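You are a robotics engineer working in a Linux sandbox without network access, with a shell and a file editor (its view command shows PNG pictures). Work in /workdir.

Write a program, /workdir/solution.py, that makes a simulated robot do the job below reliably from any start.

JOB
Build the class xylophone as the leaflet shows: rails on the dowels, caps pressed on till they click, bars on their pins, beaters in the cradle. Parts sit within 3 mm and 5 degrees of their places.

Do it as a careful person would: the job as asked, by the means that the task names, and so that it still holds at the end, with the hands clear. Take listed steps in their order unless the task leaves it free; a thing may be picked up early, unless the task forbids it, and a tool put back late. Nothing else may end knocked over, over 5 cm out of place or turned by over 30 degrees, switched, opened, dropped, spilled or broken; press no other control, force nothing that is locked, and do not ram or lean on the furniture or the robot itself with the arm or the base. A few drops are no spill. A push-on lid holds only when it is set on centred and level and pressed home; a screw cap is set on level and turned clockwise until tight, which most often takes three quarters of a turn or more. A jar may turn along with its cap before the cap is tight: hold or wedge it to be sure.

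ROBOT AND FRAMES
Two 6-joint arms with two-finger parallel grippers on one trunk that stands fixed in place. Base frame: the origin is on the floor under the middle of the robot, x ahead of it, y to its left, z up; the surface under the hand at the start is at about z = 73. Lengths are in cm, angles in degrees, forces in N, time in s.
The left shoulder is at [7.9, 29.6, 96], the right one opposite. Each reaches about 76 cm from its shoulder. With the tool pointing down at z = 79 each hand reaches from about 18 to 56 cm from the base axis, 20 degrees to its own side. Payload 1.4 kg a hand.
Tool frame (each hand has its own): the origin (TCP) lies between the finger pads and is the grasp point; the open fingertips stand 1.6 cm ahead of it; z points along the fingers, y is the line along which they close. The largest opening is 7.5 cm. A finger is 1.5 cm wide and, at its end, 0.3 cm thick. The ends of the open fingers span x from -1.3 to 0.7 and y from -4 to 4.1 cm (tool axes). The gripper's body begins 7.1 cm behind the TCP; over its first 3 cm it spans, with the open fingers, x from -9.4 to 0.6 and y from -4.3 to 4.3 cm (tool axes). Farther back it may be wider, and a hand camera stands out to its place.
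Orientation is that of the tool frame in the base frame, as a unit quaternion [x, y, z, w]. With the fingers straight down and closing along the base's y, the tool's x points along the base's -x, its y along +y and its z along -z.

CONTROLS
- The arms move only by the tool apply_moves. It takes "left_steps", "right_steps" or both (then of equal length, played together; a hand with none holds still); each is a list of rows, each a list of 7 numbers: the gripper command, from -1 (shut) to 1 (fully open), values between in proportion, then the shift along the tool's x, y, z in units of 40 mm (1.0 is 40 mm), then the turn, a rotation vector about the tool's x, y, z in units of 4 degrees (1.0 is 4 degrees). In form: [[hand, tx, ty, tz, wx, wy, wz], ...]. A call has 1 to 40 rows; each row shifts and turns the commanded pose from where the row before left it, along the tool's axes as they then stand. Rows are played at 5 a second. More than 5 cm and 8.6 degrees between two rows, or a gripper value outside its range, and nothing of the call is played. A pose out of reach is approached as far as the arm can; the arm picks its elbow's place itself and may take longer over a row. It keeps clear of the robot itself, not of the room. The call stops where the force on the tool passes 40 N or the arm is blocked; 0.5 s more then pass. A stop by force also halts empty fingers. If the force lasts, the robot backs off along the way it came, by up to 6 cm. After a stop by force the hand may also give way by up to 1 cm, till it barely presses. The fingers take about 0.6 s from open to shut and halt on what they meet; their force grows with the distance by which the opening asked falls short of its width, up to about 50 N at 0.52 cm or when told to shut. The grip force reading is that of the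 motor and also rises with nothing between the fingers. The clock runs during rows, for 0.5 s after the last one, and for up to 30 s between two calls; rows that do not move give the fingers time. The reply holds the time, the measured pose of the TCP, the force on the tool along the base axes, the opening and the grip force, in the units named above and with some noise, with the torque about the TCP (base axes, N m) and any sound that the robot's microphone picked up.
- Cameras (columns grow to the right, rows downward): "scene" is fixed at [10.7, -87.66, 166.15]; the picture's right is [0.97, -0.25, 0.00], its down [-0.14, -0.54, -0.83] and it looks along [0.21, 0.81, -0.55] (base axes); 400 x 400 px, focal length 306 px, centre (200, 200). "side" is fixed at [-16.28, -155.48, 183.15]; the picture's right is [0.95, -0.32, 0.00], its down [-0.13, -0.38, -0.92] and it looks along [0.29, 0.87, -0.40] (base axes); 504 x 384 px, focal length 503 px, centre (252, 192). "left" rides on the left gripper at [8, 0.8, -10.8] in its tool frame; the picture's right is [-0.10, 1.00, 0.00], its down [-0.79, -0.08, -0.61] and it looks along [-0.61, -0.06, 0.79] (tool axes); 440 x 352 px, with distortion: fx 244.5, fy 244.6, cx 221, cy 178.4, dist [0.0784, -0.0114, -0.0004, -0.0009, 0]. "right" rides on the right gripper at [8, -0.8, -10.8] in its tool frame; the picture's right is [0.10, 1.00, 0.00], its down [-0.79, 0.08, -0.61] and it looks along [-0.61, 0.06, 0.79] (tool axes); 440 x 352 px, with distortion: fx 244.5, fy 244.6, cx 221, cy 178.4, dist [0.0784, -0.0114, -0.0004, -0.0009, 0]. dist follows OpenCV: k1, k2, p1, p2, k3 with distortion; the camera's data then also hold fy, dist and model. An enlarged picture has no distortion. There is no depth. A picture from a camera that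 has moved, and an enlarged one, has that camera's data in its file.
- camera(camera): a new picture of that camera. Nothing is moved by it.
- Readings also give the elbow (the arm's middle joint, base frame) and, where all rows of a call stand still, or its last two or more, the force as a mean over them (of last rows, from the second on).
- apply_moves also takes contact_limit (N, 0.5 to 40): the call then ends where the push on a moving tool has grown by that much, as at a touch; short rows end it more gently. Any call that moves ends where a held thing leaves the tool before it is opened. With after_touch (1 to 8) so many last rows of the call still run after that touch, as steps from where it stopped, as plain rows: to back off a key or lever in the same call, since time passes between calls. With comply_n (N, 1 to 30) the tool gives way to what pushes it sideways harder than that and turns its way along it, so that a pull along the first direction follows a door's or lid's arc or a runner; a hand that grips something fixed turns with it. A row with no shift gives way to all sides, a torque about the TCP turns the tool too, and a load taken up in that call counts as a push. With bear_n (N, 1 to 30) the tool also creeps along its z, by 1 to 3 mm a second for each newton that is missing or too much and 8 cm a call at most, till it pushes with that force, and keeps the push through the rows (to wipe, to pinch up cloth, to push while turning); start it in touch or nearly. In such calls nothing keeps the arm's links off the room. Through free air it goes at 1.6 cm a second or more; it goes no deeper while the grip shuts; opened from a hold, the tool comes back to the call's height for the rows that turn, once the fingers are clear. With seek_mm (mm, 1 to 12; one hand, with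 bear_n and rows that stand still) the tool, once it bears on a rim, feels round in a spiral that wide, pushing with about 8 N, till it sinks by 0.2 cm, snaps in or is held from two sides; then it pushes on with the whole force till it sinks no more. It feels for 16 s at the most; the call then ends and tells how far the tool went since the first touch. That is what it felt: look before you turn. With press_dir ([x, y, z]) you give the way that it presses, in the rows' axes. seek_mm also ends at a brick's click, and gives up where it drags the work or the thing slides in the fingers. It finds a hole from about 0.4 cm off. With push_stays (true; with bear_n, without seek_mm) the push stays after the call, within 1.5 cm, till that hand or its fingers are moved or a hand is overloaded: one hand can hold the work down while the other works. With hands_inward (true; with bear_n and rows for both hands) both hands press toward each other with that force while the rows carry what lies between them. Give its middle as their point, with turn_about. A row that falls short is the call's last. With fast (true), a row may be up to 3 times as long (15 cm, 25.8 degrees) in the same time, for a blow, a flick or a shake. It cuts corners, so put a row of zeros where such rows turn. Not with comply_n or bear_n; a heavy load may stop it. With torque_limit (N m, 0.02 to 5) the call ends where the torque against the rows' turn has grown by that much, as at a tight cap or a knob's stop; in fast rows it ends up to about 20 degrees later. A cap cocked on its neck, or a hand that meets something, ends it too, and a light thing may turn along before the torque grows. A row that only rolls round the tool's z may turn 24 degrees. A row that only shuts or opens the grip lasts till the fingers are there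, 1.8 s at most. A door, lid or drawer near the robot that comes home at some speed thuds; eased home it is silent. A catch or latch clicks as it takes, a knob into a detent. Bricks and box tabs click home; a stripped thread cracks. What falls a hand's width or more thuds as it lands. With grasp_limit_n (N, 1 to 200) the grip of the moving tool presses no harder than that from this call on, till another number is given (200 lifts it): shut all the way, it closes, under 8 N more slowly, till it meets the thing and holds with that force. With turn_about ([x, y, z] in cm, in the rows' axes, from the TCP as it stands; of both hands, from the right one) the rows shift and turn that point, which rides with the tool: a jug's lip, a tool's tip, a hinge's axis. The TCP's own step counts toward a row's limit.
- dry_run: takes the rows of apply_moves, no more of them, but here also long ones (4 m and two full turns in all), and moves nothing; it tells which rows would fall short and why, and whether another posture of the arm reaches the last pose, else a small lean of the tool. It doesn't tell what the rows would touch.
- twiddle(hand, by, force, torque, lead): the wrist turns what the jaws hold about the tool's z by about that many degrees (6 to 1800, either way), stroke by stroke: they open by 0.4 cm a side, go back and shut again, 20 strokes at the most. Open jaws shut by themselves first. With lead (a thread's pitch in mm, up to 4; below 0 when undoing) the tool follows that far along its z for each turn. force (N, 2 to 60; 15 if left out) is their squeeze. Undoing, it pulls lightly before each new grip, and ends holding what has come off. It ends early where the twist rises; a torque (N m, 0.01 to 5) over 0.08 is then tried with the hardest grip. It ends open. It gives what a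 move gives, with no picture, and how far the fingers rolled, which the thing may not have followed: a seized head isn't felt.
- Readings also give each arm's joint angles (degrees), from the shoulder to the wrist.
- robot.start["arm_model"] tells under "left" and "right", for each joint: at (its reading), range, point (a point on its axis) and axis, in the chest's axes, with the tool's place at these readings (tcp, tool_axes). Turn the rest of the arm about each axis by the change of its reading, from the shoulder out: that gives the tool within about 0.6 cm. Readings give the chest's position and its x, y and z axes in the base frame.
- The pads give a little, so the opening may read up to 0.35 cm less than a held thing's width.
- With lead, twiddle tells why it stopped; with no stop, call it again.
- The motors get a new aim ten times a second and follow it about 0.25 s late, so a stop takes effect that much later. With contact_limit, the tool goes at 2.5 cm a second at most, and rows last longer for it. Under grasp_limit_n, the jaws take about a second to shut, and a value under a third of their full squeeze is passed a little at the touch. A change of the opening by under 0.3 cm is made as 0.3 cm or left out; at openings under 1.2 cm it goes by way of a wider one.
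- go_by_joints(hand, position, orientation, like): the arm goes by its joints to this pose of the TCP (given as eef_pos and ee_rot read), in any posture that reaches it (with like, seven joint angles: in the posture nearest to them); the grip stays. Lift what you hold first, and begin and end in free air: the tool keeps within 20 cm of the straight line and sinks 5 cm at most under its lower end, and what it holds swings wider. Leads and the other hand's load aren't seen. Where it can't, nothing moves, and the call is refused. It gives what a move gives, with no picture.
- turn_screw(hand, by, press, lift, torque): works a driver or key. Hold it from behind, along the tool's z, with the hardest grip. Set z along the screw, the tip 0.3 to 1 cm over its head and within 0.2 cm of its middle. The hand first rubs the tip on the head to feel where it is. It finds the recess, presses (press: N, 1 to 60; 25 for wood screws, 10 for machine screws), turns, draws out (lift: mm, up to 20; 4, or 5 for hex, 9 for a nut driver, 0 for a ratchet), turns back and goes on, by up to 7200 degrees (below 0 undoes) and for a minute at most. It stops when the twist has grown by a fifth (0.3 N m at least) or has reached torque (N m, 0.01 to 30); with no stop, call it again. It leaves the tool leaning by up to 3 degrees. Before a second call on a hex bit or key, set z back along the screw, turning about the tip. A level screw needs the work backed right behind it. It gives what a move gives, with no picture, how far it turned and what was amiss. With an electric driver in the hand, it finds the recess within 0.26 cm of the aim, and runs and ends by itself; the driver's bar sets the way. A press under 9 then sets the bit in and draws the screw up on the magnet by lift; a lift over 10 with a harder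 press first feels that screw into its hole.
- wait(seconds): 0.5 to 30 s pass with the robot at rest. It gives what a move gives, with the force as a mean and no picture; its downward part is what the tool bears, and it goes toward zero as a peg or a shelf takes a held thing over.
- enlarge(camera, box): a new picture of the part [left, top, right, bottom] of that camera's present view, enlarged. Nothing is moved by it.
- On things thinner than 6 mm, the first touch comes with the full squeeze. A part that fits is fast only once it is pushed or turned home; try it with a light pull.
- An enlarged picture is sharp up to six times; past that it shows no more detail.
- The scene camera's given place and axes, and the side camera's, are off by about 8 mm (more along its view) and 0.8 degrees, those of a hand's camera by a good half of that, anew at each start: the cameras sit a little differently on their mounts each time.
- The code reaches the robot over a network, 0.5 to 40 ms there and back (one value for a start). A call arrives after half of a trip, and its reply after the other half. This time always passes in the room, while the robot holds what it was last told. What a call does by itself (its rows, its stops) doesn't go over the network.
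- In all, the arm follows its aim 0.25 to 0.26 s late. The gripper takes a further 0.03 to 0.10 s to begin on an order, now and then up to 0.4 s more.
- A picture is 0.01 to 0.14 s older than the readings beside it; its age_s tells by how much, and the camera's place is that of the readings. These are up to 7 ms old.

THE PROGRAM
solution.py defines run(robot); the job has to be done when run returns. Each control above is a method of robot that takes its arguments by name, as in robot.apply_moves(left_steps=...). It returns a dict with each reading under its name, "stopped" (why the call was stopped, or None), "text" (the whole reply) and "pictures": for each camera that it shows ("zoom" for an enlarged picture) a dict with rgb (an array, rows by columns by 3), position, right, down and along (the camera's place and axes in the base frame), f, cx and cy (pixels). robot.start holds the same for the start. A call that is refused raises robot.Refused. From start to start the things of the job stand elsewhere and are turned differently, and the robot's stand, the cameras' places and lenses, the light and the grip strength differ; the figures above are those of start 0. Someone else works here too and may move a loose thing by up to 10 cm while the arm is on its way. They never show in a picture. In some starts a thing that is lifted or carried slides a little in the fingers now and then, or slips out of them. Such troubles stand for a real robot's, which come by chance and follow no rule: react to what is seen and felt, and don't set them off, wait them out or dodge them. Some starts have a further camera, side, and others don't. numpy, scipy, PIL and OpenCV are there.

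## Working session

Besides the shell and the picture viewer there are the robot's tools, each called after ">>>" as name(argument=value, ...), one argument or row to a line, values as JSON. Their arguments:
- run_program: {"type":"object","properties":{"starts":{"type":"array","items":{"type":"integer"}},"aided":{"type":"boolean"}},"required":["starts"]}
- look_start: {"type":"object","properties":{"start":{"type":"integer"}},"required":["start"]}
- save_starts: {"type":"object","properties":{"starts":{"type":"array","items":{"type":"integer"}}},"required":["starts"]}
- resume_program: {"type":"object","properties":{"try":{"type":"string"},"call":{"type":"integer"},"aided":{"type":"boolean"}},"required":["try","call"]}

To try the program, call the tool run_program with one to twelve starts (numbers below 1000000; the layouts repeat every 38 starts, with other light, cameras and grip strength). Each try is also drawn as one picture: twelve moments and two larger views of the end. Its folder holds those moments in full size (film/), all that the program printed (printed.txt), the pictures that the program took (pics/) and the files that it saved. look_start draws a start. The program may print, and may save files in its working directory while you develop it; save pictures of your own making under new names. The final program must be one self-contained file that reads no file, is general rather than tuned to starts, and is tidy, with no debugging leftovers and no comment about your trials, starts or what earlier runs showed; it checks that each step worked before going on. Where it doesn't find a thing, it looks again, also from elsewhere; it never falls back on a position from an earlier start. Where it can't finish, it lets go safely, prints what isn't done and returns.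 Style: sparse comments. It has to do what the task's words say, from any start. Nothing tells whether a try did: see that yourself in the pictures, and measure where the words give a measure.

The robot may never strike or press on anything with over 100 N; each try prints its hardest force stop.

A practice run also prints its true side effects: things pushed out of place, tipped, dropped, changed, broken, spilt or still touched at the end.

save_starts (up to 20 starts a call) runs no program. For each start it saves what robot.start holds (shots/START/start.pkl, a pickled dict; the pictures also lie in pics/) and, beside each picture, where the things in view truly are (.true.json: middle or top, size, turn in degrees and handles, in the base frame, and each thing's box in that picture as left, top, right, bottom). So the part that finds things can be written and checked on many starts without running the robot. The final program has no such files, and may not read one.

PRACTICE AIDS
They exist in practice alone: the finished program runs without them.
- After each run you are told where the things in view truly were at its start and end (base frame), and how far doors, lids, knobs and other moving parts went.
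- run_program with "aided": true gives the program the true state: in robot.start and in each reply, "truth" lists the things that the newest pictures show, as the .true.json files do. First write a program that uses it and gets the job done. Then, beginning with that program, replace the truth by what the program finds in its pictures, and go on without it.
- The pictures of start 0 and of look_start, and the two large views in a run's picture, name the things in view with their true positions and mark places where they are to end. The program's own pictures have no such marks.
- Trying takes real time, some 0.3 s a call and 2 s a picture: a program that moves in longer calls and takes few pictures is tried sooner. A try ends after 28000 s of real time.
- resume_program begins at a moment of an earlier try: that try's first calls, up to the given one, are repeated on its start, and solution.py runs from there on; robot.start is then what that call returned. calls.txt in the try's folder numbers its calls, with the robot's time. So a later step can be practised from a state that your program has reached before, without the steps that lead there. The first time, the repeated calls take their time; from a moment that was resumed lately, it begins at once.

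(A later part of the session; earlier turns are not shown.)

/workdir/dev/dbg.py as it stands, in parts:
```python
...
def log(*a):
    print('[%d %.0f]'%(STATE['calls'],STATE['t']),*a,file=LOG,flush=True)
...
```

>>> run_program(
  starts=[162,154,180,169,186,184,166,173,189,160,176,181],
)

```text
start 162: the program ran to its end; ended at 1130 s after 979 calls; force stops 0; side effects: none; picture: runs/026_start162/film.png
truly, at the start (base frame, cm): pinned felt rail middle [20.3, -1.0, 75.7], turned -90.0 degrees; pinned felt rail middle [24.3, -1.0, 75.7], turned -90.0 degrees; red note bar middle [41.7, -26.6, 74.7], turned -90.0 degrees; orange note bar middle [41.7, 29.5, 74.7], turned -90.0 degrees; yellow note bar middle [41.7, -36.4, 74.7], turned -90.0 degrees; green note bar middle [41.7, 19.7, 74.7], turned -90.0 degrees; teal note bar middle [41.7, -21.7, 74.7], turned -90.0 degrees; blue note bar middle [41.7, 34.4, 74.7], turned -90.0 degrees; purple note bar middle [41.7, -31.5, 74.7], turned -90.0 degrees; pink note bar middle [41.7, 24.6, 74.7], turned -90.0 degrees; xylophone beater middle [39.9, 39.2, 76.1], turned 91.0 degrees; xylophone beater middle [39.9, -41.2, 76.1], turned 91.0 degrees; black dowel cap middle [30.3, 33.5, 75.0], turned 170.0 degrees; black dowel cap middle [24.9, -35.8, 75.0], turned 33.0 degrees; black dowel cap middle [31.0, -36.8, 75.0], turned -164.0 degrees; xylophone sound box middle [38.9, -1.0, 77.3], turned -90.0 degrees
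truly, at the end (base frame, cm): pinned felt rail middle [47.1, -0.9, 79.7], turned -94.0 degrees; pinned felt rail middle [39.1, -0.9, 79.7], turned -87.0 degrees; red note bar middle [43.2, 10.4, 80.2], turned -90.0 degrees; orange note bar middle [43.2, 7.2, 80.2], turned -90.0 degrees; yellow note bar middle [43.2, 3.9, 80.2], turned -90.0 degrees; green note bar middle [43.2, 0.7, 80.2], turned -91.0 degrees; teal note bar middle [43.1, -2.5, 80.2], turned -90.0 degrees; blue note bar middle [43.2, -5.6, 80.2], turned -90.0 degrees; purple note bar middle [43.2, -8.8, 80.2], turned -90.0 degrees; pink note bar middle [43.0, -12.0, 80.2], turned -90.0 degrees; xylophone beater middle [32.8, -1.7, 76.9], turned 0.0 degrees; xylophone beater middle [29.7, -1.8, 76.9], turned 0.0 degrees; black dowel cap middle [48.1, 14.7, 80.2], turned 172.0 degrees; black dowel cap middle [40.0, -16.7, 80.2], turned 48.0 degrees; black dowel cap middle [46.1, -16.7, 80.2], turned 16.0 degrees; black power lead middle [56.1, -39.1, 73.3]
[88 no free way for arm] [88 no free way for arm] rai@150 rai@197 cap@259 cap@308 cap@356 cap@405 red@453 ora@497 yel@544 gre@591 [614 green bar isn't seen between fingers] set [632 green bar has moved] tea@680 blu@724 pur@772 pin@818 bea@865 bea@904 set | looks 21 real 1137

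start 154: the program ran to its end; ended at 1052 s after 955 calls; force stops 0; side effects: none; picture: runs/026_start154/film.png
truly, at the start (base frame, cm): pinned felt rail middle [35.3, -1.0, 75.7], turned -90.0 degrees; pinned felt rail middle [39.3, -1.0, 75.7], turned -90.0 degrees; red note bar middle [56.7, -26.6, 74.7], turned -90.0 degrees; orange note bar middle [51.3, 28.8, 74.7], turned 89.0 degrees; yellow note bar middle [56.7, -36.4, 74.7], turned -90.0 degrees; green note bar middle [56.7, 19.7, 74.7], turned -90.0 degrees; teal note bar middle [60.3, -22.4, 74.7], turned 91.0 degrees; blue note bar middle [56.7, 34.4, 74.7], turned -90.0 degrees; purple note bar middle [56.7, -31.5, 74.7], turned -90.0 degrees; pink note bar middle [50.9, 23.8, 74.7], turned -86.0 degrees; xylophone beater middle [54.9, 39.2, 76.1], turned 91.0 degrees; xylophone beater middle [54.8, -41.2, 76.1], turned 91.0 degrees; black dowel cap middle [37.2, 19.8, 75.0], turned 145.0 degrees; black dowel cap middle [42.4, 24.8, 75.0], turned 105.0 degrees; black dowel cap middle [44.4, -35.1, 75.0], turned -9.0 degrees; black dowel cap middle [47.5, -32.0, 75.0], turned -96.0 degrees
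truly, at the end (base frame, cm): pinned felt rail middle [62.1, -0.9, 79.7], turned -93.0 degrees; pinned felt rail middle [54.1, -0.9, 79.7], turned -86.0 degrees; red note bar middle [58.2, 10.4, 80.2], turned 90.0 degrees; orange note bar middle [58.2, 7.2, 80.2], turned 90.0 degrees; yellow note bar middle [58.1, 4.0, 80.2], turned 90.0 degrees; green note bar middle [58.0, 0.8, 80.2], turned -90.0 degrees; teal note bar middle [58.1, -2.4, 80.2], turned 90.0 degrees; blue note bar middle [58.2, -5.6, 80.2], turned 90.0 degrees; purple note bar middle [58.1, -8.8, 80.2], turned -90.0 degrees; pink note bar middle [58.2, -12.2, 80.2], turned 90.0 degrees; xylophone beater middle [48.0, -1.8, 76.9], turned 0.0 degrees; xylophone beater middle [44.7, -1.8, 76.9], turned 0.0 degrees; black dowel cap middle [63.1, 14.7, 80.2], turned 116.0 degrees; black dowel cap middle [53.2, 14.7, 80.2], turned 25.0 degrees
rai@69 rai@110 cap@152 cap@198 cap@242 [250 cap has moved] cap@300 red@350 set ora@420 yel@466 set gre@536 set tea@601 blu@648 set pur@719 pin@766 set bea@835 bea@879 set | looks 6 real 1073

start 180: the program ran to its end; ended at 1030 s after 942 calls; force stops 0; side effects: none; picture: runs/026_start180/film.png
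truly, at the start (base frame, cm): pinned felt rail middle [24.7, -8.9, 75.7], turned 89.0 degrees; pinned felt rail middle [29.3, -16.0, 75.7], turned -90.0 degrees; red note bar middle [46.7, -41.6, 74.7], turned -90.0 degrees; orange note bar middle [29.5, 18.8, 74.7], turned -85.0 degrees; yellow note bar middle [46.7, -51.4, 74.7], turned -90.0 degrees; green note bar middle [46.7, 4.7, 74.7], turned -90.0 degrees; teal note bar middle [46.7, -36.7, 74.7], turned -90.0 degrees; blue note bar middle [48.9, 28.5, 73.5], turned -88.0 degrees; purple note bar middle [46.7, -46.5, 74.7], turned -90.0 degrees; pink note bar middle [46.7, 9.6, 74.7], turned -90.0 degrees; xylophone beater middle [44.9, 24.2, 76.1], turned 91.0 degrees; xylophone beater middle [44.8, -56.2, 76.1], turned 91.0 degrees; black dowel cap middle [29.4, 5.2, 75.0], turned -16.0 degrees; black dowel cap middle [55.8, 10.8, 75.0], turned 34.0 degrees; black dowel cap middle [36.1, -47.9, 75.0], turned 11.0 degrees; black dowel cap middle [29.4, -39.6, 75.0], turned -34.0 degrees
truly, at the end (base frame, cm): pinned felt rail middle [44.1, -15.9, 79.7], turned 93.0 degrees; pinned felt rail middle [52.0, -15.9, 79.7], turned -94.0 degrees; red note bar middle [48.1, -4.6, 80.2], turned -90.0 degrees; orange note bar middle [48.1, -7.8, 80.2], turned 90.0 degrees; yellow note bar middle [48.0, -11.0, 80.2], turned -90.0 degrees; green note bar middle [48.1, -14.2, 80.2], turned -90.0 degrees; teal note bar middle [48.1, -17.4, 80.2], turned -90.0 degrees; blue note bar middle [48.1, -20.6, 80.2], turned -90.0 degrees; purple note bar middle [48.1, -23.8, 80.2], turned -91.0 degrees; pink note bar middle [48.1, -27.2, 80.2], turned -90.0 degrees; xylophone beater middle [34.7, -16.8, 76.9], turned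 1.0 degrees; xylophone beater middle [38.0, -16.9, 76.9], turned 0.0 degrees; black dowel cap middle [45.1, -31.7, 80.2], turned -84.0 degrees; black dowel cap middle [51.1, -31.7, 80.2], turned 10.0 degrees; black power plug middle [59.0, -43.0, 73.6], turned 0.0 degrees; xylophone work board middle [39.6, -16.0, 74.8], turned -90.0 degrees
rai@96 rai@144 cap@189 cap@235 cap@284 cap@332 set lose orange red@408 ora@458 set yel@538 gre@581 tea@624 blu@669 set pur@744 pin@802 bea@844 bea@891 | looks 13 real 1031

start 169: the program ran to its end; ended at 912 s after 889 calls; force stops 0; side effects: none; picture: runs/026_start169/film.png
truly, at the start (base frame, cm): pinned felt rail middle [30.3, -16.0, 75.7], turned -90.0 degrees; pinned felt rail middle [34.3, -16.0, 75.7], turned -90.0 degrees; red note bar middle [51.7, -41.6, 74.7], turned -90.0 degrees; orange note bar middle [35.7, 15.7, 74.7], turned 111.0 degrees; yellow note bar middle [51.7, -51.4, 74.7], turned -90.0 degrees; green note bar middle [51.7, 4.7, 74.7], turned -90.0 degrees; teal note bar middle [51.7, -36.7, 74.7], turned -90.0 degrees; blue note bar middle [57.4, 18.9, 74.7], turned -91.0 degrees; purple note bar middle [51.7, -46.5, 74.7], turned -90.0 degrees; pink note bar middle [51.7, 9.6, 74.7], turned -90.0 degrees; xylophone beater middle [49.9, 24.2, 76.1], turned 91.0 degrees; xylophone beater middle [49.8, -56.2, 76.1], turned 91.0 degrees; black dowel cap middle [31.0, 4.0, 75.0], turned -66.0 degrees; black dowel cap middle [35.3, 5.7, 75.0], turned 60.0 degrees; black dowel cap middle [26.5, -32.9, 73.8], turned -82.0 degrees; black dowel cap middle [34.9, -41.8, 75.0], turned -91.0 degrees
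truly, at the end (base frame, cm): pinned felt rail middle [49.2, -15.9, 79.7], turned -87.0 degrees; pinned felt rail middle [57.2, -15.9, 79.7], turned -94.0 degrees; red note bar middle [53.2, -4.6, 80.2], turned -90.0 degrees; orange note bar middle [53.3, -7.8, 80.2], turned 90.0 degrees; yellow note bar middle [53.2, -11.0, 80.2], turned -90.0 degrees; green note bar middle [53.3, -14.2, 80.2], turned -90.0 degrees; teal note bar middle [53.3, -17.4, 80.2], turned -90.0 degrees; blue note bar middle [53.2, -20.6, 80.2], turned -90.0 degrees; purple note bar middle [53.1, -23.8, 80.2], turned -90.0 degrees; pink note bar middle [53.2, -27.1, 80.2], turned -90.0 degrees; xylophone beater middle [39.8, -16.5, 76.9], turned 0.0 degrees; xylophone beater middle [42.9, -16.5, 76.9], turned 0.0 degrees; black dowel cap middle [50.1, -31.6, 80.2], turned -173.0 degrees; black dowel cap middle [56.1, -31.6, 80.2], turned -119.0 degrees; xylophone work board middle [44.6, -16.0, 74.8], turned -90.0 degrees; black power plug middle [64.0, -43.0, 73.6], turned 0.0 degrees
rai@58 rai@100 cap@147 cap@196 cap@243 cap@287 red@337 ora@381 yel@427 gre@471 tea@512 blu@559 set pur@640 pin@684 set bea@772 bea@811 lose beater [819 beater isn't where it was] lose beater [833 beater isn't where it was] | looks 9 real 900

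start 186: the program ran to its end; ended at 970 s after 891 calls; force stops 0; side effects: none; picture: runs/026_start186/film.png
truly, at the start (base frame, cm): pinned felt rail middle [34.8, -14.1, 75.7], turned 88.0 degrees; pinned felt rail middle [39.3, -16.0, 75.7], turned -90.0 degrees; red note bar middle [56.7, -41.6, 74.7], turned -90.0 degrees; orange note bar middle [56.7, 14.5, 74.7], turned -90.0 degrees; yellow note bar middle [56.7, -51.4, 74.7], turned -90.0 degrees; green note bar middle [43.0, 10.2, 74.7], turned -10.0 degrees; teal note bar middle [56.7, -36.7, 74.7], turned -90.0 degrees; blue note bar middle [56.7, 19.4, 74.7], turned -90.0 degrees; purple note bar middle [61.7, -46.2, 74.7], turned -86.0 degrees; pink note bar middle [56.7, 9.6, 74.7], turned -90.0 degrees; xylophone beater middle [54.9, 24.2, 76.1], turned 91.0 degrees; xylophone beater middle [54.8, -56.2, 76.1], turned 91.0 degrees; black dowel cap middle [38.0, 13.9, 75.0], turned 112.0 degrees; black dowel cap middle [41.6, -35.1, 75.0], turned 148.0 degrees; black dowel cap middle [37.8, -45.0, 75.0], turned 23.0 degrees; xylophone work board middle [49.6, -16.0, 74.8], turned -90.0 degrees
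truly, at the end (base frame, cm): pinned felt rail middle [54.1, -15.9, 79.7], turned 94.0 degrees; pinned felt rail middle [62.1, -16.0, 79.7], turned -94.0 degrees; red note bar middle [58.2, -4.7, 80.2], turned -91.0 degrees; orange note bar middle [58.2, -7.9, 80.2], turned 90.0 degrees; yellow note bar middle [58.0, -11.1, 80.2], turned -91.0 degrees; green note bar middle [58.1, -14.3, 80.2], turned -91.0 degrees; teal note bar middle [58.1, -17.4, 80.2], turned -91.0 degrees; blue note bar middle [58.1, -20.6, 80.2], turned -91.0 degrees; purple note bar middle [58.2, -23.8, 80.2], turned -91.0 degrees; pink note bar middle [58.2, -27.2, 80.2], turned -90.0 degrees; xylophone beater middle [48.0, -16.8, 76.9], turned 0.0 degrees; xylophone beater middle [44.7, -16.8, 76.9], turned 0.0 degrees; black dowel cap middle [55.1, -31.7, 80.2], turned 52.0 degrees; xylophone work board middle [49.6, -16.0, 74.8], turned -90.0 degrees
rai@75 rai@117 cap@161 cap@209 cap@268 cap@316 red@362 ora@408 set yel@481 gre@524 tea@566 blu@609 set pur@683 pin@726 set bea@799 bea@845 | looks 8 real 975

start 184: the program ran to its end; ended at 698 s after 584 calls; force stops 0; side effects: none; picture: runs/026_start184/film.png
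truly, at the start (base frame, cm): pinned felt rail middle [35.3, -11.0, 75.7], turned -90.0 degrees; pinned felt rail middle [39.3, -11.0, 75.7], turned -90.0 degrees; red note bar middle [62.0, -39.6, 74.7], turned -81.0 degrees; orange note bar middle [56.7, 19.5, 74.7], turned -90.0 degrees; yellow note bar middle [56.7, -46.4, 74.7], turned -90.0 degrees; green note bar middle [56.7, 9.7, 74.7], turned -90.0 degrees; teal note bar middle [50.7, -31.8, 74.7], turned 82.0 degrees; blue note bar middle [56.7, 24.4, 74.7], turned -90.0 degrees; purple note bar middle [37.9, -44.7, 74.7], turned -62.0 degrees; pink note bar middle [56.7, 14.6, 74.7], turned -90.0 degrees; xylophone beater middle [54.9, 29.2, 76.1], turned 91.0 degrees; xylophone beater middle [54.8, -51.2, 76.1], turned 91.0 degrees; black dowel cap middle [41.7, 19.8, 75.0], turned 71.0 degrees; black dowel cap middle [34.6, 8.4, 75.0], turned -46.0 degrees; black dowel cap middle [48.9, -41.6, 75.0], turned -12.0 degrees; black dowel cap middle [37.8, -33.2, 75.0], turned -38.0 degrees
truly, at the end (base frame, cm): pinned felt rail middle [54.1, -11.0, 79.7], turned -87.0 degrees; pinned felt rail middle [62.1, -11.0, 79.7], turned -94.0 degrees; red note bar middle [58.0, 0.1, 80.2], turned -90.0 degrees; orange note bar middle [59.8, 7.0, 75.5], turned -90.0 degrees; yellow note bar middle [56.7, -46.4, 74.7], turned -90.0 degrees; green note bar middle [56.6, 9.8, 74.7], turned -88.0 degrees; teal note bar middle [50.7, -31.8, 74.7], turned 82.0 degrees; blue note bar middle [56.7, 24.4, 74.7], turned -90.0 degrees; purple note bar middle [37.9, -44.7, 74.7], turned -62.0 degrees; pink note bar middle [56.7, 14.6, 74.7], turned -90.0 degrees; xylophone beater middle [54.9, 29.2, 76.1], turned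 91.0 degrees; xylophone beater middle [54.8, -51.2, 76.1], turned 91.0 degrees; black dowel cap middle [53.2, 4.6, 80.2], turned 32.0 degrees; black dowel cap middle [63.1, 4.6, 80.2], turned -92.0 degrees; black dowel cap middle [61.1, -26.7, 80.2], turned 77.0 degrees; black dowel cap middle [55.1, -26.7, 80.2], turned -142.0 degrees
Not finished: the orange bar isn't found. Still to be fitted: orange bar, yellow bar, green bar, teal bar, blue bar, purple bar, pink bar, beater, beater.
rai@61 rai@104 cap@148 cap@198 cap@247 [255 cap has moved] cap@301 red@349 ora@387 [407 stopped in row 18 (left hand): held thing left] lose orange lose orange lose orange [583 orange bar isn't found] | looks 47 real 641

start 166: the program ran to its end; ended at 1079 s after 968 calls; force stops 0; side effects: none; picture: runs/026_start166/film.png
truly, at the start (base frame, cm): pinned felt rail middle [35.3, -6.0, 75.7], turned -90.0 degrees; pinned felt rail middle [39.3, -6.0, 75.7], turned -90.0 degrees; red note bar middle [56.1, -32.3, 74.7], turned 85.0 degrees; orange note bar middle [56.7, 24.5, 74.7], turned -90.0 degrees; yellow note bar middle [56.7, -41.4, 74.7], turned -90.0 degrees; green note bar middle [56.7, 14.7, 74.7], turned -90.0 degrees; teal note bar middle [56.7, -26.7, 74.7], turned -90.0 degrees; blue note bar middle [56.7, 29.4, 74.7], turned -90.0 degrees; purple note bar middle [37.2, -36.9, 74.7], turned 19.0 degrees; pink note bar middle [56.7, 19.6, 74.7], turned -90.0 degrees; xylophone beater middle [54.9, 34.2, 76.1], turned 91.0 degrees; xylophone beater middle [54.8, -46.2, 76.1], turned 91.0 degrees; black dowel cap middle [46.0, 15.3, 75.0], turned 109.0 degrees; black dowel cap middle [39.2, 23.6, 75.0], turned 115.0 degrees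; black dowel cap middle [44.4, -37.9, 75.0], turned -35.0 degrees; black dowel cap middle [64.3, -50.2, 73.8], turned 153.0 degrees
truly, at the end (base frame, cm): pinned felt rail middle [54.1, -5.9, 79.7], turned -87.0 degrees; pinned felt rail middle [62.0, -6.0, 79.7], turned -94.0 degrees; red note bar middle [58.2, 5.3, 80.2], turned -91.0 degrees; orange note bar middle [58.2, 2.1, 80.2], turned -91.0 degrees; yellow note bar middle [58.1, -1.1, 80.2], turned -91.0 degrees; green note bar middle [58.2, -4.3, 80.2], turned 89.0 degrees; teal note bar middle [58.2, -7.5, 80.2], turned -91.0 degrees; blue note bar middle [58.0, -10.7, 80.2], turned 89.0 degrees; purple note bar middle [58.1, -13.9, 80.2], turned 89.0 degrees; pink note bar middle [58.1, -17.2, 80.2], turned 90.0 degrees; xylophone beater middle [47.9, -6.6, 76.9], turned 0.0 degrees; xylophone beater middle [44.7, -6.8, 76.9], turned 0.0 degrees; black dowel cap middle [63.1, 9.6, 80.2], turned 65.0 degrees; black dowel cap middle [53.2, 9.7, 80.2], turned 173.0 degrees
rai@77 rai@117 cap@163 cap@210 cap@254 cap@300 red@345 set ora@417 yel@461 gre@507 set tea@584 blu@645 [652 blue bar has moved] set pur@725 pin@773 set bea@849 bea@892 set | looks 8 real 1061

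start 173: the program ran to its end; ended at 895 s after 843 calls; force stops 0; side effects: none; picture: runs/026_start173/film.png
truly, at the start (base frame, cm): pinned felt rail middle [25.3, -16.0, 75.7], turned -90.0 degrees; pinned felt rail middle [29.3, -16.0, 75.7], turned -90.0 degrees; red note bar middle [46.7, -41.6, 74.7], turned -90.0 degrees; orange note bar middle [46.7, 14.5, 74.7], turned -90.0 degrees; yellow note bar middle [50.2, -45.7, 74.7], turned 89.0 degrees; green note bar middle [46.7, 4.7, 74.7], turned -90.0 degrees; teal note bar middle [46.7, -36.7, 74.7], turned -90.0 degrees; blue note bar middle [43.8, 19.2, 74.7], turned -98.0 degrees; purple note bar middle [26.9, -46.6, 74.7], turned 41.0 degrees; pink note bar middle [31.2, 20.5, 74.7], turned 5.0 degrees; xylophone beater middle [44.9, 24.2, 76.1], turned 90.0 degrees; xylophone beater middle [44.8, -56.2, 76.1], turned 90.0 degrees; black dowel cap middle [26.3, 14.4, 75.0], turned -156.0 degrees; black dowel cap middle [22.1, -6.8, 73.8], turned 126.0 degrees; black dowel cap middle [39.9, -45.6, 75.0], turned 125.0 degrees; black dowel cap middle [52.6, -59.9, 73.8], turned -85.0 degrees
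truly, at the end (base frame, cm): pinned felt rail middle [44.0, -15.9, 79.7], turned -87.0 degrees; pinned felt rail middle [52.0, -15.9, 79.7], turned -94.0 degrees; red note bar middle [48.0, -4.7, 80.2], turned -91.0 degrees; orange note bar middle [48.1, -7.8, 80.2], turned -90.0 degrees; yellow note bar middle [48.1, -11.0, 80.2], turned 90.0 degrees; green note bar middle [48.1, -14.2, 80.2], turned -90.0 degrees; teal note bar middle [48.1, -17.4, 80.2], turned -90.0 degrees; blue note bar middle [48.2, -20.6, 80.2], turned -90.0 degrees; purple note bar middle [48.0, -23.8, 80.2], turned 90.0 degrees; pink note bar middle [48.1, -27.2, 80.2], turned -90.0 degrees; xylophone beater middle [34.7, -16.8, 76.9], turned 0.0 degrees; xylophone beater middle [38.0, -16.8, 76.9], turned 0.0 degrees; black dowel cap middle [51.1, -31.7, 80.2], turned 115.0 degrees; black dowel cap middle [43.1, -0.3, 80.2], turned -174.0 degrees; black power plug middle [59.0, -43.0, 73.6], turned 0.0 degrees; black power lead middle [61.1, -54.2, 73.3]
rai@89 rai@134 cap@179 cap@227 cap@272 cap@319 red@363 ora@405 yel@452 gre@499 tea@541 blu@586 set pur@661 pin@706 bea@751 bea@796 | looks 11 real 906

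start 189: the program ran to its end; ended at 2132 s after 1579 calls; force stops 0; side effects: none; picture: runs/026_start189/film.png
truly, at the start (base frame, cm): pinned felt rail middle [35.3, 4.0, 75.7], turned -90.0 degrees; pinned felt rail middle [39.3, 4.0, 75.7], turned -90.0 degrees; red note bar middle [56.7, -21.6, 74.7], turned -90.0 degrees; orange note bar middle [56.7, 34.5, 74.7], turned -90.0 degrees; yellow note bar middle [56.7, -31.4, 74.7], turned -90.0 degrees; green note bar middle [56.7, 24.7, 74.7], turned -90.0 degrees; teal note bar middle [36.0, -25.9, 74.7], turned 134.0 degrees; blue note bar middle [56.7, 39.4, 74.7], turned -90.0 degrees; purple note bar middle [56.7, -26.5, 74.7], turned -90.0 degrees; pink note bar middle [56.7, 29.6, 74.7], turned -90.0 degrees; xylophone beater middle [54.9, 44.2, 76.1], turned 91.0 degrees; xylophone beater middle [54.8, -36.2, 76.1], turned 91.0 degrees; black dowel cap middle [48.3, 48.4, 73.8], turned -164.0 degrees; black dowel cap middle [45.7, 33.3, 75.0], turned -163.0 degrees; black dowel cap middle [44.9, -20.2, 75.0], turned -159.0 degrees; black dowel cap middle [52.1, -16.4, 75.0], turned 177.0 degrees
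truly, at the end (base frame, cm): pinned felt rail middle [54.0, 4.1, 79.7], turned -87.0 degrees; pinned felt rail middle [62.0, 4.1, 79.7], turned -94.0 degrees; red note bar middle [58.2, 15.4, 80.2], turned 90.0 degrees; orange note bar middle [58.1, 12.2, 80.2], turned -90.0 degrees; yellow note bar middle [58.1, 9.0, 80.2], turned 90.0 degrees; green note bar middle [58.2, 5.8, 80.2], turned -90.0 degrees; teal note bar middle [58.1, 2.6, 80.2], turned 90.0 degrees; blue note bar middle [58.1, -0.7, 80.2], turned -91.0 degrees; purple note bar middle [57.9, -4.1, 80.2], turned -90.0 degrees; pink note bar middle [40.3, 11.5, 75.4], turned -3.0 degrees; xylophone beater middle [54.9, 44.2, 76.1], turned 91.0 degrees; xylophone beater middle [54.8, -36.2, 76.1], turned 91.0 degrees; black dowel cap middle [55.1, -11.7, 80.2], turned -78.0 degrees; black dowel cap middle [63.1, 19.7, 80.2], turned -147.0 degrees; black dowel cap middle [61.1, -11.7, 80.2], turned 87.0 degrees
Not finished: the pink bar doesn't get to its place. Still to be fitted: pink bar, beater, beater.
rai@253 rai@298 cap@340 cap@385 cap@431 set cap@506 lose cap set [801 cap isn't seen between fingers] set red@856 set ora@923 yel@964 set gre@1034 tea@1077 blu@1120 [1139 stopped in row 5 (left hand): held thing left ] lose blue pur@1188 [1195 purple bar has moved] pin@1234 set [1281 stopped in row 6 (right hand): held thing left] lose pink lose pink [1301 pink bar isn't where it was] lose pink lose pink [1323 pink bar isn't where it was] lose pink [1345 pink bar isn't where it was] lose pink lose pink [1442 pink bar isn't where it was] lose pink lose pink [1464 pink bar isn't where it was] lose pink [1486 pink bar isn't where it was] lose pink [1508 pink bar isn't where it was] lose pink lose pink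 [1530 pink bar isn't where it was] lose pink [1552 pink bar isn't where it was] lose pink lose pink [1574 pink bar isn't where it was] [1576 pink bar doesn't get to its place] | looks 82 real 2128

start 160: the program ran to its end; ended at 952 s after 866 calls; force stops 0; side effects: none; picture: runs/026_start160/film.png
truly, at the start (base frame, cm): pinned felt rail middle [25.3, -1.0, 75.7], turned -90.0 degrees; pinned felt rail middle [29.3, -1.0, 75.7], turned -90.0 degrees; red note bar middle [46.7, -26.6, 74.7], turned -90.0 degrees; orange note bar middle [46.7, 29.5, 74.7], turned -90.0 degrees; yellow note bar middle [46.7, -36.4, 74.7], turned -90.0 degrees; green note bar middle [46.7, 19.7, 74.7], turned -90.0 degrees; teal note bar middle [46.7, -21.7, 74.7], turned -90.0 degrees; blue note bar middle [46.7, 34.4, 74.7], turned -90.0 degrees; purple note bar middle [46.7, -31.5, 74.7], turned -90.0 degrees; pink note bar middle [29.0, 23.1, 74.7], turned -30.0 degrees; xylophone beater middle [44.9, 39.2, 76.1], turned 91.0 degrees; xylophone beater middle [44.8, -41.2, 76.1], turned 91.0 degrees; black dowel cap middle [30.3, 35.2, 75.0], turned 80.0 degrees; black dowel cap middle [21.5, 6.4, 73.8], turned 99.0 degrees; black dowel cap middle [22.2, -18.6, 73.8], turned 75.0 degrees; black dowel cap middle [28.8, -27.0, 75.0], turned 66.0 degrees
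truly, at the end (base frame, cm): pinned felt rail middle [44.1, -0.9, 79.7], turned -87.0 degrees; pinned felt rail middle [52.1, -0.9, 79.7], turned -94.0 degrees; red note bar middle [48.1, 10.4, 80.2], turned -90.0 degrees; orange note bar middle [48.2, 7.2, 80.2], turned -90.0 degrees; yellow note bar middle [48.2, 4.0, 80.2], turned -90.0 degrees; green note bar middle [48.0, 0.8, 80.2], turned -90.0 degrees; teal note bar middle [48.1, -2.4, 80.2], turned -90.0 degrees; blue note bar middle [48.0, -5.6, 80.2], turned -90.0 degrees; purple note bar middle [48.1, -8.8, 80.2], turned -90.0 degrees; pink note bar middle [48.2, -12.1, 80.2], turned -90.0 degrees; xylophone beater middle [37.9, -1.8, 76.9], turned 0.0 degrees; xylophone beater middle [34.8, -1.7, 76.9], turned 0.0 degrees; black dowel cap middle [53.1, 14.7, 80.2], turned 49.0 degrees; black power lead middle [61.1, -39.2, 73.3]; purple patch lead middle [61.1, 38.0, 73.3]; black power plug middle [59.0, -28.0, 73.6], turned 0.0 degrees
rai@70 set rai@144 cap@186 cap@232 cap@280 cap@327 red@369 ora@410 yel@457 gre@503 [519 stopped in row 5 (left hand): held thing left ] lose green tea@568 blu@616 pur@660 pin@704 bea@748 bea@792 set | looks 10 real 913

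start 176: the program ran to its end; ended at 1143 s after 1026 calls; force stops 0; side effects: none; picture: runs/026_start176/film.png
truly, at the start (base frame, cm): pinned felt rail middle [30.3, 4.0, 75.7], turned -90.0 degrees; pinned felt rail middle [26.3, -7.4, 74.5], turned 88.0 degrees; red note bar middle [51.7, -21.6, 74.7], turned -90.0 degrees; orange note bar middle [35.8, 41.0, 74.7], turned -8.0 degrees; yellow note bar middle [51.7, -31.4, 74.7], turned -90.0 degrees; green note bar middle [51.7, 24.7, 74.7], turned -90.0 degrees; teal note bar middle [51.7, -16.7, 74.7], turned -90.0 degrees; blue note bar middle [51.7, 39.4, 74.7], turned -90.0 degrees; purple note bar middle [51.7, -26.5, 74.7], turned -90.0 degrees; pink note bar middle [58.5, 29.3, 74.7], turned -88.0 degrees; xylophone beater middle [49.9, 44.2, 76.1], turned 91.0 degrees; xylophone beater middle [49.8, -36.2, 76.1], turned 91.0 degrees; black dowel cap middle [35.2, -28.5, 75.0], turned -91.0 degrees; black dowel cap middle [33.9, -17.9, 75.0], turned 109.0 degrees; black power lead middle [66.1, -34.2, 73.3]; black power plug middle [64.0, -23.0, 73.6], turned 0.0 degrees
truly, at the end (base frame, cm): pinned felt rail middle [57.1, 4.1, 79.7], turned -93.0 degrees; pinned felt rail middle [49.1, 4.1, 79.7], turned -86.0 degrees; red note bar middle [53.2, 15.3, 80.2], turned 90.0 degrees; orange note bar middle [53.3, 12.1, 80.2], turned -90.0 degrees; yellow note bar middle [53.3, 8.9, 80.2], turned 91.0 degrees; green note bar middle [53.3, 5.8, 80.2], turned -90.0 degrees; teal note bar middle [53.2, 2.6, 80.2], turned -90.0 degrees; blue note bar middle [53.3, -0.6, 80.2], turned -90.0 degrees; purple note bar middle [53.3, -3.8, 80.2], turned -90.0 degrees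; pink note bar middle [53.3, -7.1, 80.2], turned 90.0 degrees; xylophone beater middle [42.9, 3.3, 76.9], turned 0.0 degrees; xylophone beater middle [39.6, 3.2, 76.9], turned 0.0 degrees; black dowel cap middle [50.1, -11.7, 80.2], turned -121.0 degrees; purple jack plug middle [64.0, 32.2, 73.6], turned 180.0 degrees; purple patch lead middle [66.1, 43.0, 73.3]
rai@101 set rai@192 cap@236 cap@283 cap@330 cap@376 red@419 set ora@491 yel@534 set gre@609 tea@669 blu@727 pur@788 pin@832 set bea@906 bea@950 set | looks 10 real 1180

start 181: the program ran to its end; ended at 976 s after 928 calls; force stops 0; side effects: none; picture: runs/026_start181/film.png
truly, at the start (base frame, cm): pinned felt rail middle [22.1, -29.0, 75.5], turned -97.0 degrees; pinned felt rail middle [29.3, -6.0, 75.7], turned -90.0 degrees; red note bar middle [46.7, -31.6, 74.7], turned -90.0 degrees; orange note bar middle [46.7, 24.5, 74.7], turned -90.0 degrees; yellow note bar middle [46.7, -41.4, 74.7], turned -90.0 degrees; green note bar middle [24.7, 20.3, 74.7], turned -14.0 degrees; teal note bar middle [46.7, -26.7, 74.7], turned -90.0 degrees; blue note bar middle [46.7, 29.4, 74.7], turned -90.0 degrees; purple note bar middle [46.7, -36.5, 74.7], turned -90.0 degrees; pink note bar middle [49.5, 15.7, 74.7], turned -81.0 degrees; xylophone beater middle [44.9, 34.2, 76.1], turned 91.0 degrees; xylophone beater middle [44.8, -46.2, 76.1], turned 91.0 degrees; black dowel cap middle [31.7, 28.4, 75.0], turned -9.0 degrees; black dowel cap middle [37.9, 16.0, 75.0], turned 132.0 degrees; black dowel cap middle [24.7, -9.3, 75.0], turned -12.0 degrees; xylophone work board middle [39.6, -6.0, 74.8], turned -90.0 degrees
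truly, at the end (base frame, cm): pinned felt rail middle [44.1, -5.9, 79.7], turned -87.0 degrees; pinned felt rail middle [52.1, -6.0, 79.7], turned -94.0 degrees; red note bar middle [48.2, 5.3, 80.2], turned -90.0 degrees; orange note bar middle [48.2, 2.1, 80.2], turned -90.0 degrees; yellow note bar middle [48.2, -1.1, 80.2], turned -90.0 degrees; green note bar middle [48.0, -4.3, 80.2], turned -91.0 degrees; teal note bar middle [48.1, -7.4, 80.2], turned -90.0 degrees; blue note bar middle [48.2, -10.6, 80.2], turned 90.0 degrees; purple note bar middle [48.0, -13.8, 80.2], turned -90.0 degrees; pink note bar middle [48.1, -17.2, 80.2], turned -90.0 degrees; xylophone beater middle [37.8, -6.7, 76.9], turned 0.0 degrees; xylophone beater middle [34.7, -6.8, 76.9], turned 0.0 degrees; black dowel cap middle [43.1, 9.7, 80.2], turned -23.0 degrees; black dowel cap middle [53.1, 9.7, 80.2], turned 176.0 degrees; black dowel cap middle [51.1, -21.7, 80.2], turned -12.0 degrees; black power lead middle [61.1, -44.2, 73.3]
rai@72 rai@124 [130 rail has moved] set cap@206 cap@254 cap@305 cap@352 red@405 ora@449 yel@499 gre@549 tea@592 blu@634 set pur@722 pin@765 set bea@842 bea@882 | looks 6 real 1003
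```

```bash
cd /workdir; cat > dev/lg.sh <<'E'
#!/bin/bash
# lg.sh run from to [all]
f=$(ls -d /workdir/runs/$1*/ | head -1)log.txt
if [ -z "$4" ]; then awk -F'[][ ]' -v a=$2 -v b=$3 '$2>=a&&$2<=b' $f | grep -v "step z" | cut -c1-190; else awk -F'[][ ]' -v a=$2 -v b=$3 '$2>=a&&$2<=b' $f | cut -c1-220; fi
E
chmod +x dev/lg.sh; dev/lg.sh 026_start184 387 440; ls runs/026_start184 | grep -E "^v04[0-3]"; sed -n '400,408p' runs/026_start184/calls.txt | cut -c1-300
```

```text
[387 422]   reg r OK 0.81/892 [-0.02  0.03 -0.  ] [ 0.06 -0.03  0.06] sd [0.02 0.02 0.02]
[387 422]   see lying red 0.97/261 [-0.19 -0.05  0.15] [0.07 0.24 0.12] box [ 4.05 11.15  5.57] tilt 0.3
[387 422] PICK orange left at [53.18 15.6  74.2 ] pitch 35 yaw 0 cost 4.6 open 1.5 to [54.74 -7.   79.62]
[390 433]   fingers 3.98 -> 3.97
[394 435]   reg l OK 0.82/134 [-0.01  0.03  0.02] [-0.05 -0.06  0.01] sd [0.05 0.04 0.03]
[394 435]   see lying orange 1.00/299 [0.01 0.02 0.06] [-0.02  0.18  0.03] box [ 2.69 30.61  0.06] tilt 0.2
[404 443]   reg l OK 0.74/72 [ 0.12 -0.05 -0.05] [-0.1  -0.14  0.06] sd [0.04 0.04 0.03]
[404 443]   see lying orange 0.95/281 [ 0.08 -0.12 -0.06] [-0.01 -0.21  0.05] box [ 2.77 30.49 -0.  ] tilt 0.1
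[405 445]   fingers 0.00 -> 2.37
[406 446] PUT orange [4.24 8.   5.42]
[407 451]    REPLY {'stopped': 'stopped in row 18 (left hand): the held thing left the tool; the commanded pose is now the measured one', 'stopped in row 18 (left hand)': 'the held thing lef
[407 451] TROUBLE stopped in row 18 (left hand): the held thing left the tool; the commanded pose is now the measured one
[408 452]   fingers 0.00 -> 0.00
[408 452] LOSE orange
[409 452]   fingers 0.50 -> 0.61
[410 455] LOOK [ 2.86 12.66  0.  ] 19 0.72
[412 458]   fingers 7.50 -> 7.50
[415 460]   reg l OK 0.84/524 [-0.08 -0.01  0.02] [-0.02  0.01 -0.03] sd [0.04 0.03 0.04]
[415 460]   see lying orange 0.57/32 [-0.02 -0.29  0.  ] [ 0.   -0.    0.47] box [ 5.37 18.14  1.1 ] tilt 0.0
[415 460]    missing ['orange']
[415 460] LOOK [6. 8. 0.] 19 0.72
[419 463]   reg l OK 0.82/570 [-0.03 -0.03  0.02] [-0.03 -0.06 -0.08] sd [0.03 0.03 0.03]
[419 463]   see lying orange 0.42/20 [ 1.01 -0.38  0.  ] [ 0.01  0.02 -0.75] box [ 5.9  18.14  0.  ] tilt 0.0
[419 463]   see lying orange 0.00/0 [0. 0. 0.] [0. 0. 0.] box [ 5.96 18.66 -1.2 ] tilt 0.0
[419 463]    missing ['orange']
[419 463] LOOK [-6.  8.  0.] 19 0.72
[423 467]   reg l OK 0.79/406 [-0.04 -0.    0.02] [ 0.04 -0.02 -0.05] sd [0.04 0.04 0.04]
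[423 467]   see lying orange 0.73/13 [-0.29 -0.55 -0.  ] [ 0.01 -0.01 -0.22] box [ 6.03 18.07 -0.  ] tilt 0.0
[423 467]   see lying orange 0.70/20 [-0.18 -0.48 -0.14] [ 1.21 -0.28 -0.07] box [ 5.82 18.07  0.26] tilt 1.2
[423 467]    missing []
[423 467] LOSE orange
[423 467] LOOK [ 6.03 18.07  0.  ] 19 0.72
[427 472]   reg l OK 0.82/476 [0.05 0.05 0.03] [-0.07 -0.08  0.09] sd [0.03 0.03 0.03]
[427 472]   see lying orange 0.70/33 [0.8  0.04 0.  ] [ 0.04 -0.    0.17] box [ 5.97 18.2   0.  ] tilt 0.0
[427 472]   see lying orange 0.00/0 [0. 0. 0.] [0. 0. 0.] box [ 6.06 17.85 -1.2 ] tilt 0.0
[427 472]    missing ['orange']
[427 472] LOOK [6. 8. 0.] 19 0.72
[431 476]   reg l OK 0.83/575 [-0.04 -0.03  0.01] [-0.02 -0.02 -0.1 ] sd [0.03 0.03 0.03]
[431 476]   see lying orange 0.47/25 [ 0.93 -0.43  0.  ] [ 0.01  0.02 -0.37] box [ 5.97 18.1   0.  ] tilt 0.0
[431 476]   see lying orange 0.00/0 [0. 0. 0.] [0. 0. 0.] box [ 6.11 18.66 -1.2 ] tilt 0.0
[431 476]    missing ['orange']
[431 476] LOOK [-4. 28.  0.] 19 0.72
[435 480]   reg l OK 0.79/291 [0.08 0.04 0.06] [-0.09 -0.22  0.18] sd [0.04 0.04 0.04]
[435 480]    missing ['orange']
[435 480] LOOK [-6.  8.  0.] 19 0.72
[439 485]   reg l OK 0.79/405 [-0.09 -0.02  0.03] [-0.    0.01 -0.11] sd [0.04 0.04 0.04]
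[439 485]   see lying orange 0.74/11 [-0.29 -0.54 -0.  ] [ 0.01 -0.01 -0.21] box [ 6.06 18.04 -0.  ] tilt 0.0
[439 485]   see lying orange 0.80/23 [-0.3  -0.54 -0.  ] [ 0.01 -0.01 -0.34] box [ 5.89 18.01  0.2 ] tilt 0.0
[439 485]    missing []
[439 485] LOSE orange
[439 485] LOOK [ 6.06 18.04  0.  ] 19 0.72
v0404_lying_orange.jpg
v0415_lying_orange.jpg
v0419_lying_orange.jpg
v0423_lying_orange.jpg
v0427_lying_orange.jpg
v0431_lying_orange.jpg
v0439_lying_orange.jpg
400 441.0 s apply_moves
401 441.7 s apply_moves
402 442.8 s wait
403 442.8 s enlarge
404 442.8 s enlarge
405 444.6 s apply_moves
406 446.1 s apply_moves
407 450.6 s apply_moves
408 451.6 s apply_moves
```

```bash
cd /workdir; dev/lg.sh 026_start189 1120 1160; dev/lg.sh 026_start189 1266 1325;  ls runs/026_start189 | grep -E "^v1(14|28|29|30|31|32)"
```

```text
[1120 1422]   reg r OK 0.73/706 [ 0.02 -0.09 -0.04] [-0.04  0.02 -0.02] sd [0.02 0.02 0.02]
[1120 1422]   see lying teal 0.93/280 [-0.17 -0.1   0.12] [0.13 0.16 0.72] box [ 4.07 -1.7   5.54] tilt 0.2
[1120 1422] PICK blue left at [55.91 39.94 74.21] pitch 35 yaw 0 cost 3.5 open 1.5 to [57.24 -0.3  79.62]
[1122 1430]   fingers 3.98 -> 4.00
[1127 1435]   reg l OK 0.72/91 [-0.02  0.05  0.02] [-0.15 -0.11  0.1 ] sd [0.04 0.03 0.03]
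[1127 1435]   see lying blue 1.00/274 [-0.16  0.04 -0.04] [ 0.03  0.01 -0.13] box [ 2.75 35.47 -0.04] tilt 0.0
[1136 1442]   reg l FAIL 0.73/46 [0. 0. 0.] [0. 0. 0.] sd [0.05 0.09 0.05]
[1136 1442]   see lying blue 0.94/224 [ 0.05 -0.1  -0.07] [-0.03 -0.11 -0.09] box [ 2.81 35.37 -0.11] tilt 0.1
[1137 1443]   fingers 0.00 -> 2.37
[1138 1444] PUT blue [ 4.24 -4.8   5.42]
[1139 1446]    REPLY {'stopped': 'stopped in row 5 (left hand): the held thing left the tool; the commanded pose is now the measured one', 'stopped in row 5 (left hand)': 'the held thing lef
[1139 1446] TROUBLE stopped in row 5 (left hand): the held thing left the tool; the commanded pose is now the measured one
[1140 1447]   fingers 0.00 -> 0.00
[1140 1447] LOSE blue
[1141 1448]   fingers 0.50 -> 0.59
[1142 1450] LOOK [-0.64 35.18  0.  ] 19 0.72
[1144 1456]   fingers 7.50 -> 7.51
[1147 1458]   reg l OK 0.82/137 [ 0.05 -0.02  0.02] [-0.08 -0.1   0.07] sd [0.05 0.05 0.04]
[1147 1458]   see lying blue 0.99/61 [-0.04 -0.   -0.01] [-0.    0.02  0.07] box [ 1.11 35.3  -0.01] tilt 0.0
[1147 1458]    missing []
[1147 1458] PICK blue left at [54.11 39.8  74.19] pitch 35 yaw -3 cost 3.6 open 1.5 to [57.24 -0.3  79.62]
[1148 1459]   fingers 3.98 -> 4.00
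[1153 1465]   reg l OK 0.73/98 [-0.01  0.07  0.05] [-0.08 -0.11  0.11] sd [0.04 0.03 0.03]
[1153 1465]   see lying blue 1.00/283 [-0.05  0.03 -0.03] [ 0.03 -0.04 -0.07] box [ 1.05 35.34 -0.03] tilt 0.0
[1269 1602]   reg r OK 0.86/240 [ 0.07 -0.04  0.  ] [ 0.06 -0.06 -0.11] sd [0.02 0.03 0.02]
[1269 1602]   see lying pink 0.91/281 [-0.27 -0.    0.02] [0.16 0.01 0.25] box [-14.27   9.     0.02] tilt 0.2
[1278 1608]   reg r OK 0.75/159 [-0.01  0.04  0.03] [-0.03  0.02  0.07] sd [0.02 0.04 0.02]
[1278 1608]   see lying pink 0.81/228 [ 0.01 -0.02 -0.02] [ 0.02  0.08 -0.02] box [-14.26   8.98   0.  ] tilt 0.2
[1279 1610]   fingers 0.00 -> 2.41
[1280 1611] PUT pink [  4.24 -11.2    5.42]
[1281 1613]    REPLY {'stopped': 'stopped in row 6 (right hand): the held thing left the tool; the commanded pose is now the measured one', 'stopped in row 6 (right hand)': 'the held thing l
[1281 1613] TROUBLE stopped in row 6 (right hand): the held thing left the tool; the commanded pose is now the measured one
[1282 1614]   fingers 0.00 -> 0.00
[1282 1614] LOSE pink
[1282 1614] LOOK [-14.69   6.34   0.  ] 19 0.72
[1285 1626]   fingers 7.50 -> 7.51
[1289 1629]   reg l OK 0.72/132 [ 0.06 -0.01 -0.01] [ 0.03 -0.06 -0.1 ] sd [0.04 0.05 0.04]
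[1289 1629]   see lying pink 0.51/33 [-0.6   0.14 -0.01] [ 0.01  0.06 -0.66] box [-13.46   7.49  -0.01] tilt 0.1
[1289 1629]    missing ['pink']
[1289 1629] LOOK [-23.   6.   0.] 19 0.72
[1293 1633]   reg l OK 0.88/119 [ 0.   -0.   -0.02] [ 0.1   0.06 -0.08] sd [0.04 0.05 0.05]
[1293 1633]   see lying pink 0.89/39 [-0.49  0.01 -0.01] [-0.01  0.    0.82] box [-12.87   7.16  -0.01] tilt 0.0
[1293 1633]    missing []
[1293 1633] PICK pink right at [40.13 11.66 74.19] pitch 30 yaw 84 cost 2.6 open 1.0 to [57.24 -6.7  79.62]
[1296 1646]   fingers 3.48 -> 3.51
[1301 1648]   reg r OK 0.84/287 [ 0.05 -0.05  0.  ] [ 0.07 -0.06  0.03] sd [0.02 0.03 0.02]
[1301 1648]   see lying pink 0.30/108 [-0.27  0.02  0.  ] [ 0.   -0.01  0.44] box [-13.15   7.18  -0.01] tilt 0.0
[1301 1648]   see lying pink 0.28/32 [ 0.57 -0.39 -0.01] [0.01 0.02 0.02] box [-12.95   9.29  -0.01] tilt 0.0
[1301 1648] LOSE pink
[1301 1648] TROUBLE the pink bar isn't where it was
[1302 1650]   fingers 4.01 -> 4.00
[1303 1652] LOOK [-12.87   7.16   0.  ] 19 0.72
[1308 1664]   reg l OK 0.72/124 [-0.06 -0.02  0.05] [ 0.02 -0.02 -0.11] sd [0.04 0.04 0.04]
[1308 1664]   see lying pink 0.18/36 [-0.36  0.34 -0.  ] [-0.   -0.01  0.09] box [-13.41   7.61  -0.  ] tilt 0.0
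[1308 1664]    missing ['pink']
[1308 1664] LOOK [-6.  8.  0.] 19 0.72
[1312 1668]   reg l OK 0.76/271 [ 0.02 -0.03  0.04] [-0.05 -0.11 -0.04] sd [0.04 0.04 0.04]
[1312 1668]    missing ['pink']
[1312 1668] LOOK [-23.   6.   0.] 19 0.72
[1316 1673]   reg l OK 0.91/119 [ 0.01  0.   -0.02] [ 0.09  0.05 -0.08] sd [0.04 0.05 0.05]
[1316 1673]   see lying pink 0.88/39 [-0.49  0.05 -0.01] [-0.02  0.    1.13] box [-12.87   7.19  -0.01] tilt 0.0
[1316 1673]    missing []
[1316 1673] PICK pink right at [40.13 11.69 74.19] pitch 30 yaw 85 cost 2.6 open 1.0 to [57.24 -6.7  79.62]
[1318 1679]   fingers 3.48 -> 3.51
[1323 1688]   reg r OK 0.85/293 [ 0.07 -0.06  0.  ] [ 0.07 -0.05 -0.01] sd [0.02 0.03 0.02]
[1323 1688]   see lying pink 0.30/101 [-0.29  0.03  0.  ] [-0.   -0.01 -0.  ] box [-13.15   7.22  -0.01] tilt 0.0
[1323 1688]   see lying pink 0.39/33 [0.43 0.08 0.  ] [ 3.14  9.81 -0.02] box [-13.12   9.75   0.  ] tilt 10.3
[1323 1688] LOSE pink
[1323 1688]   see lying pink 0.39/33 [0.43 0.08 0.  ] [ 3.14  9.81 -0.02] box [-13.12   9.75   0.  ] tilt 10.3
[1323 1688] LOSE pink
[1323 1688] TROUBLE the pink bar isn't where it was
[1324 1689]   fingers 4.01 -> 4.00
[1325 1692] LOOK [-12.87   7.19   0.  ] 19 0.72
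v1147_lying_blue.jpg
v1289_lying_pink.jpg
v1293_lying_pink.jpg
v1301_lying_pink.jpg
v1308_lying_pink.jpg
v1316_lying_pink.jpg
v1323_lying_pink.jpg
```

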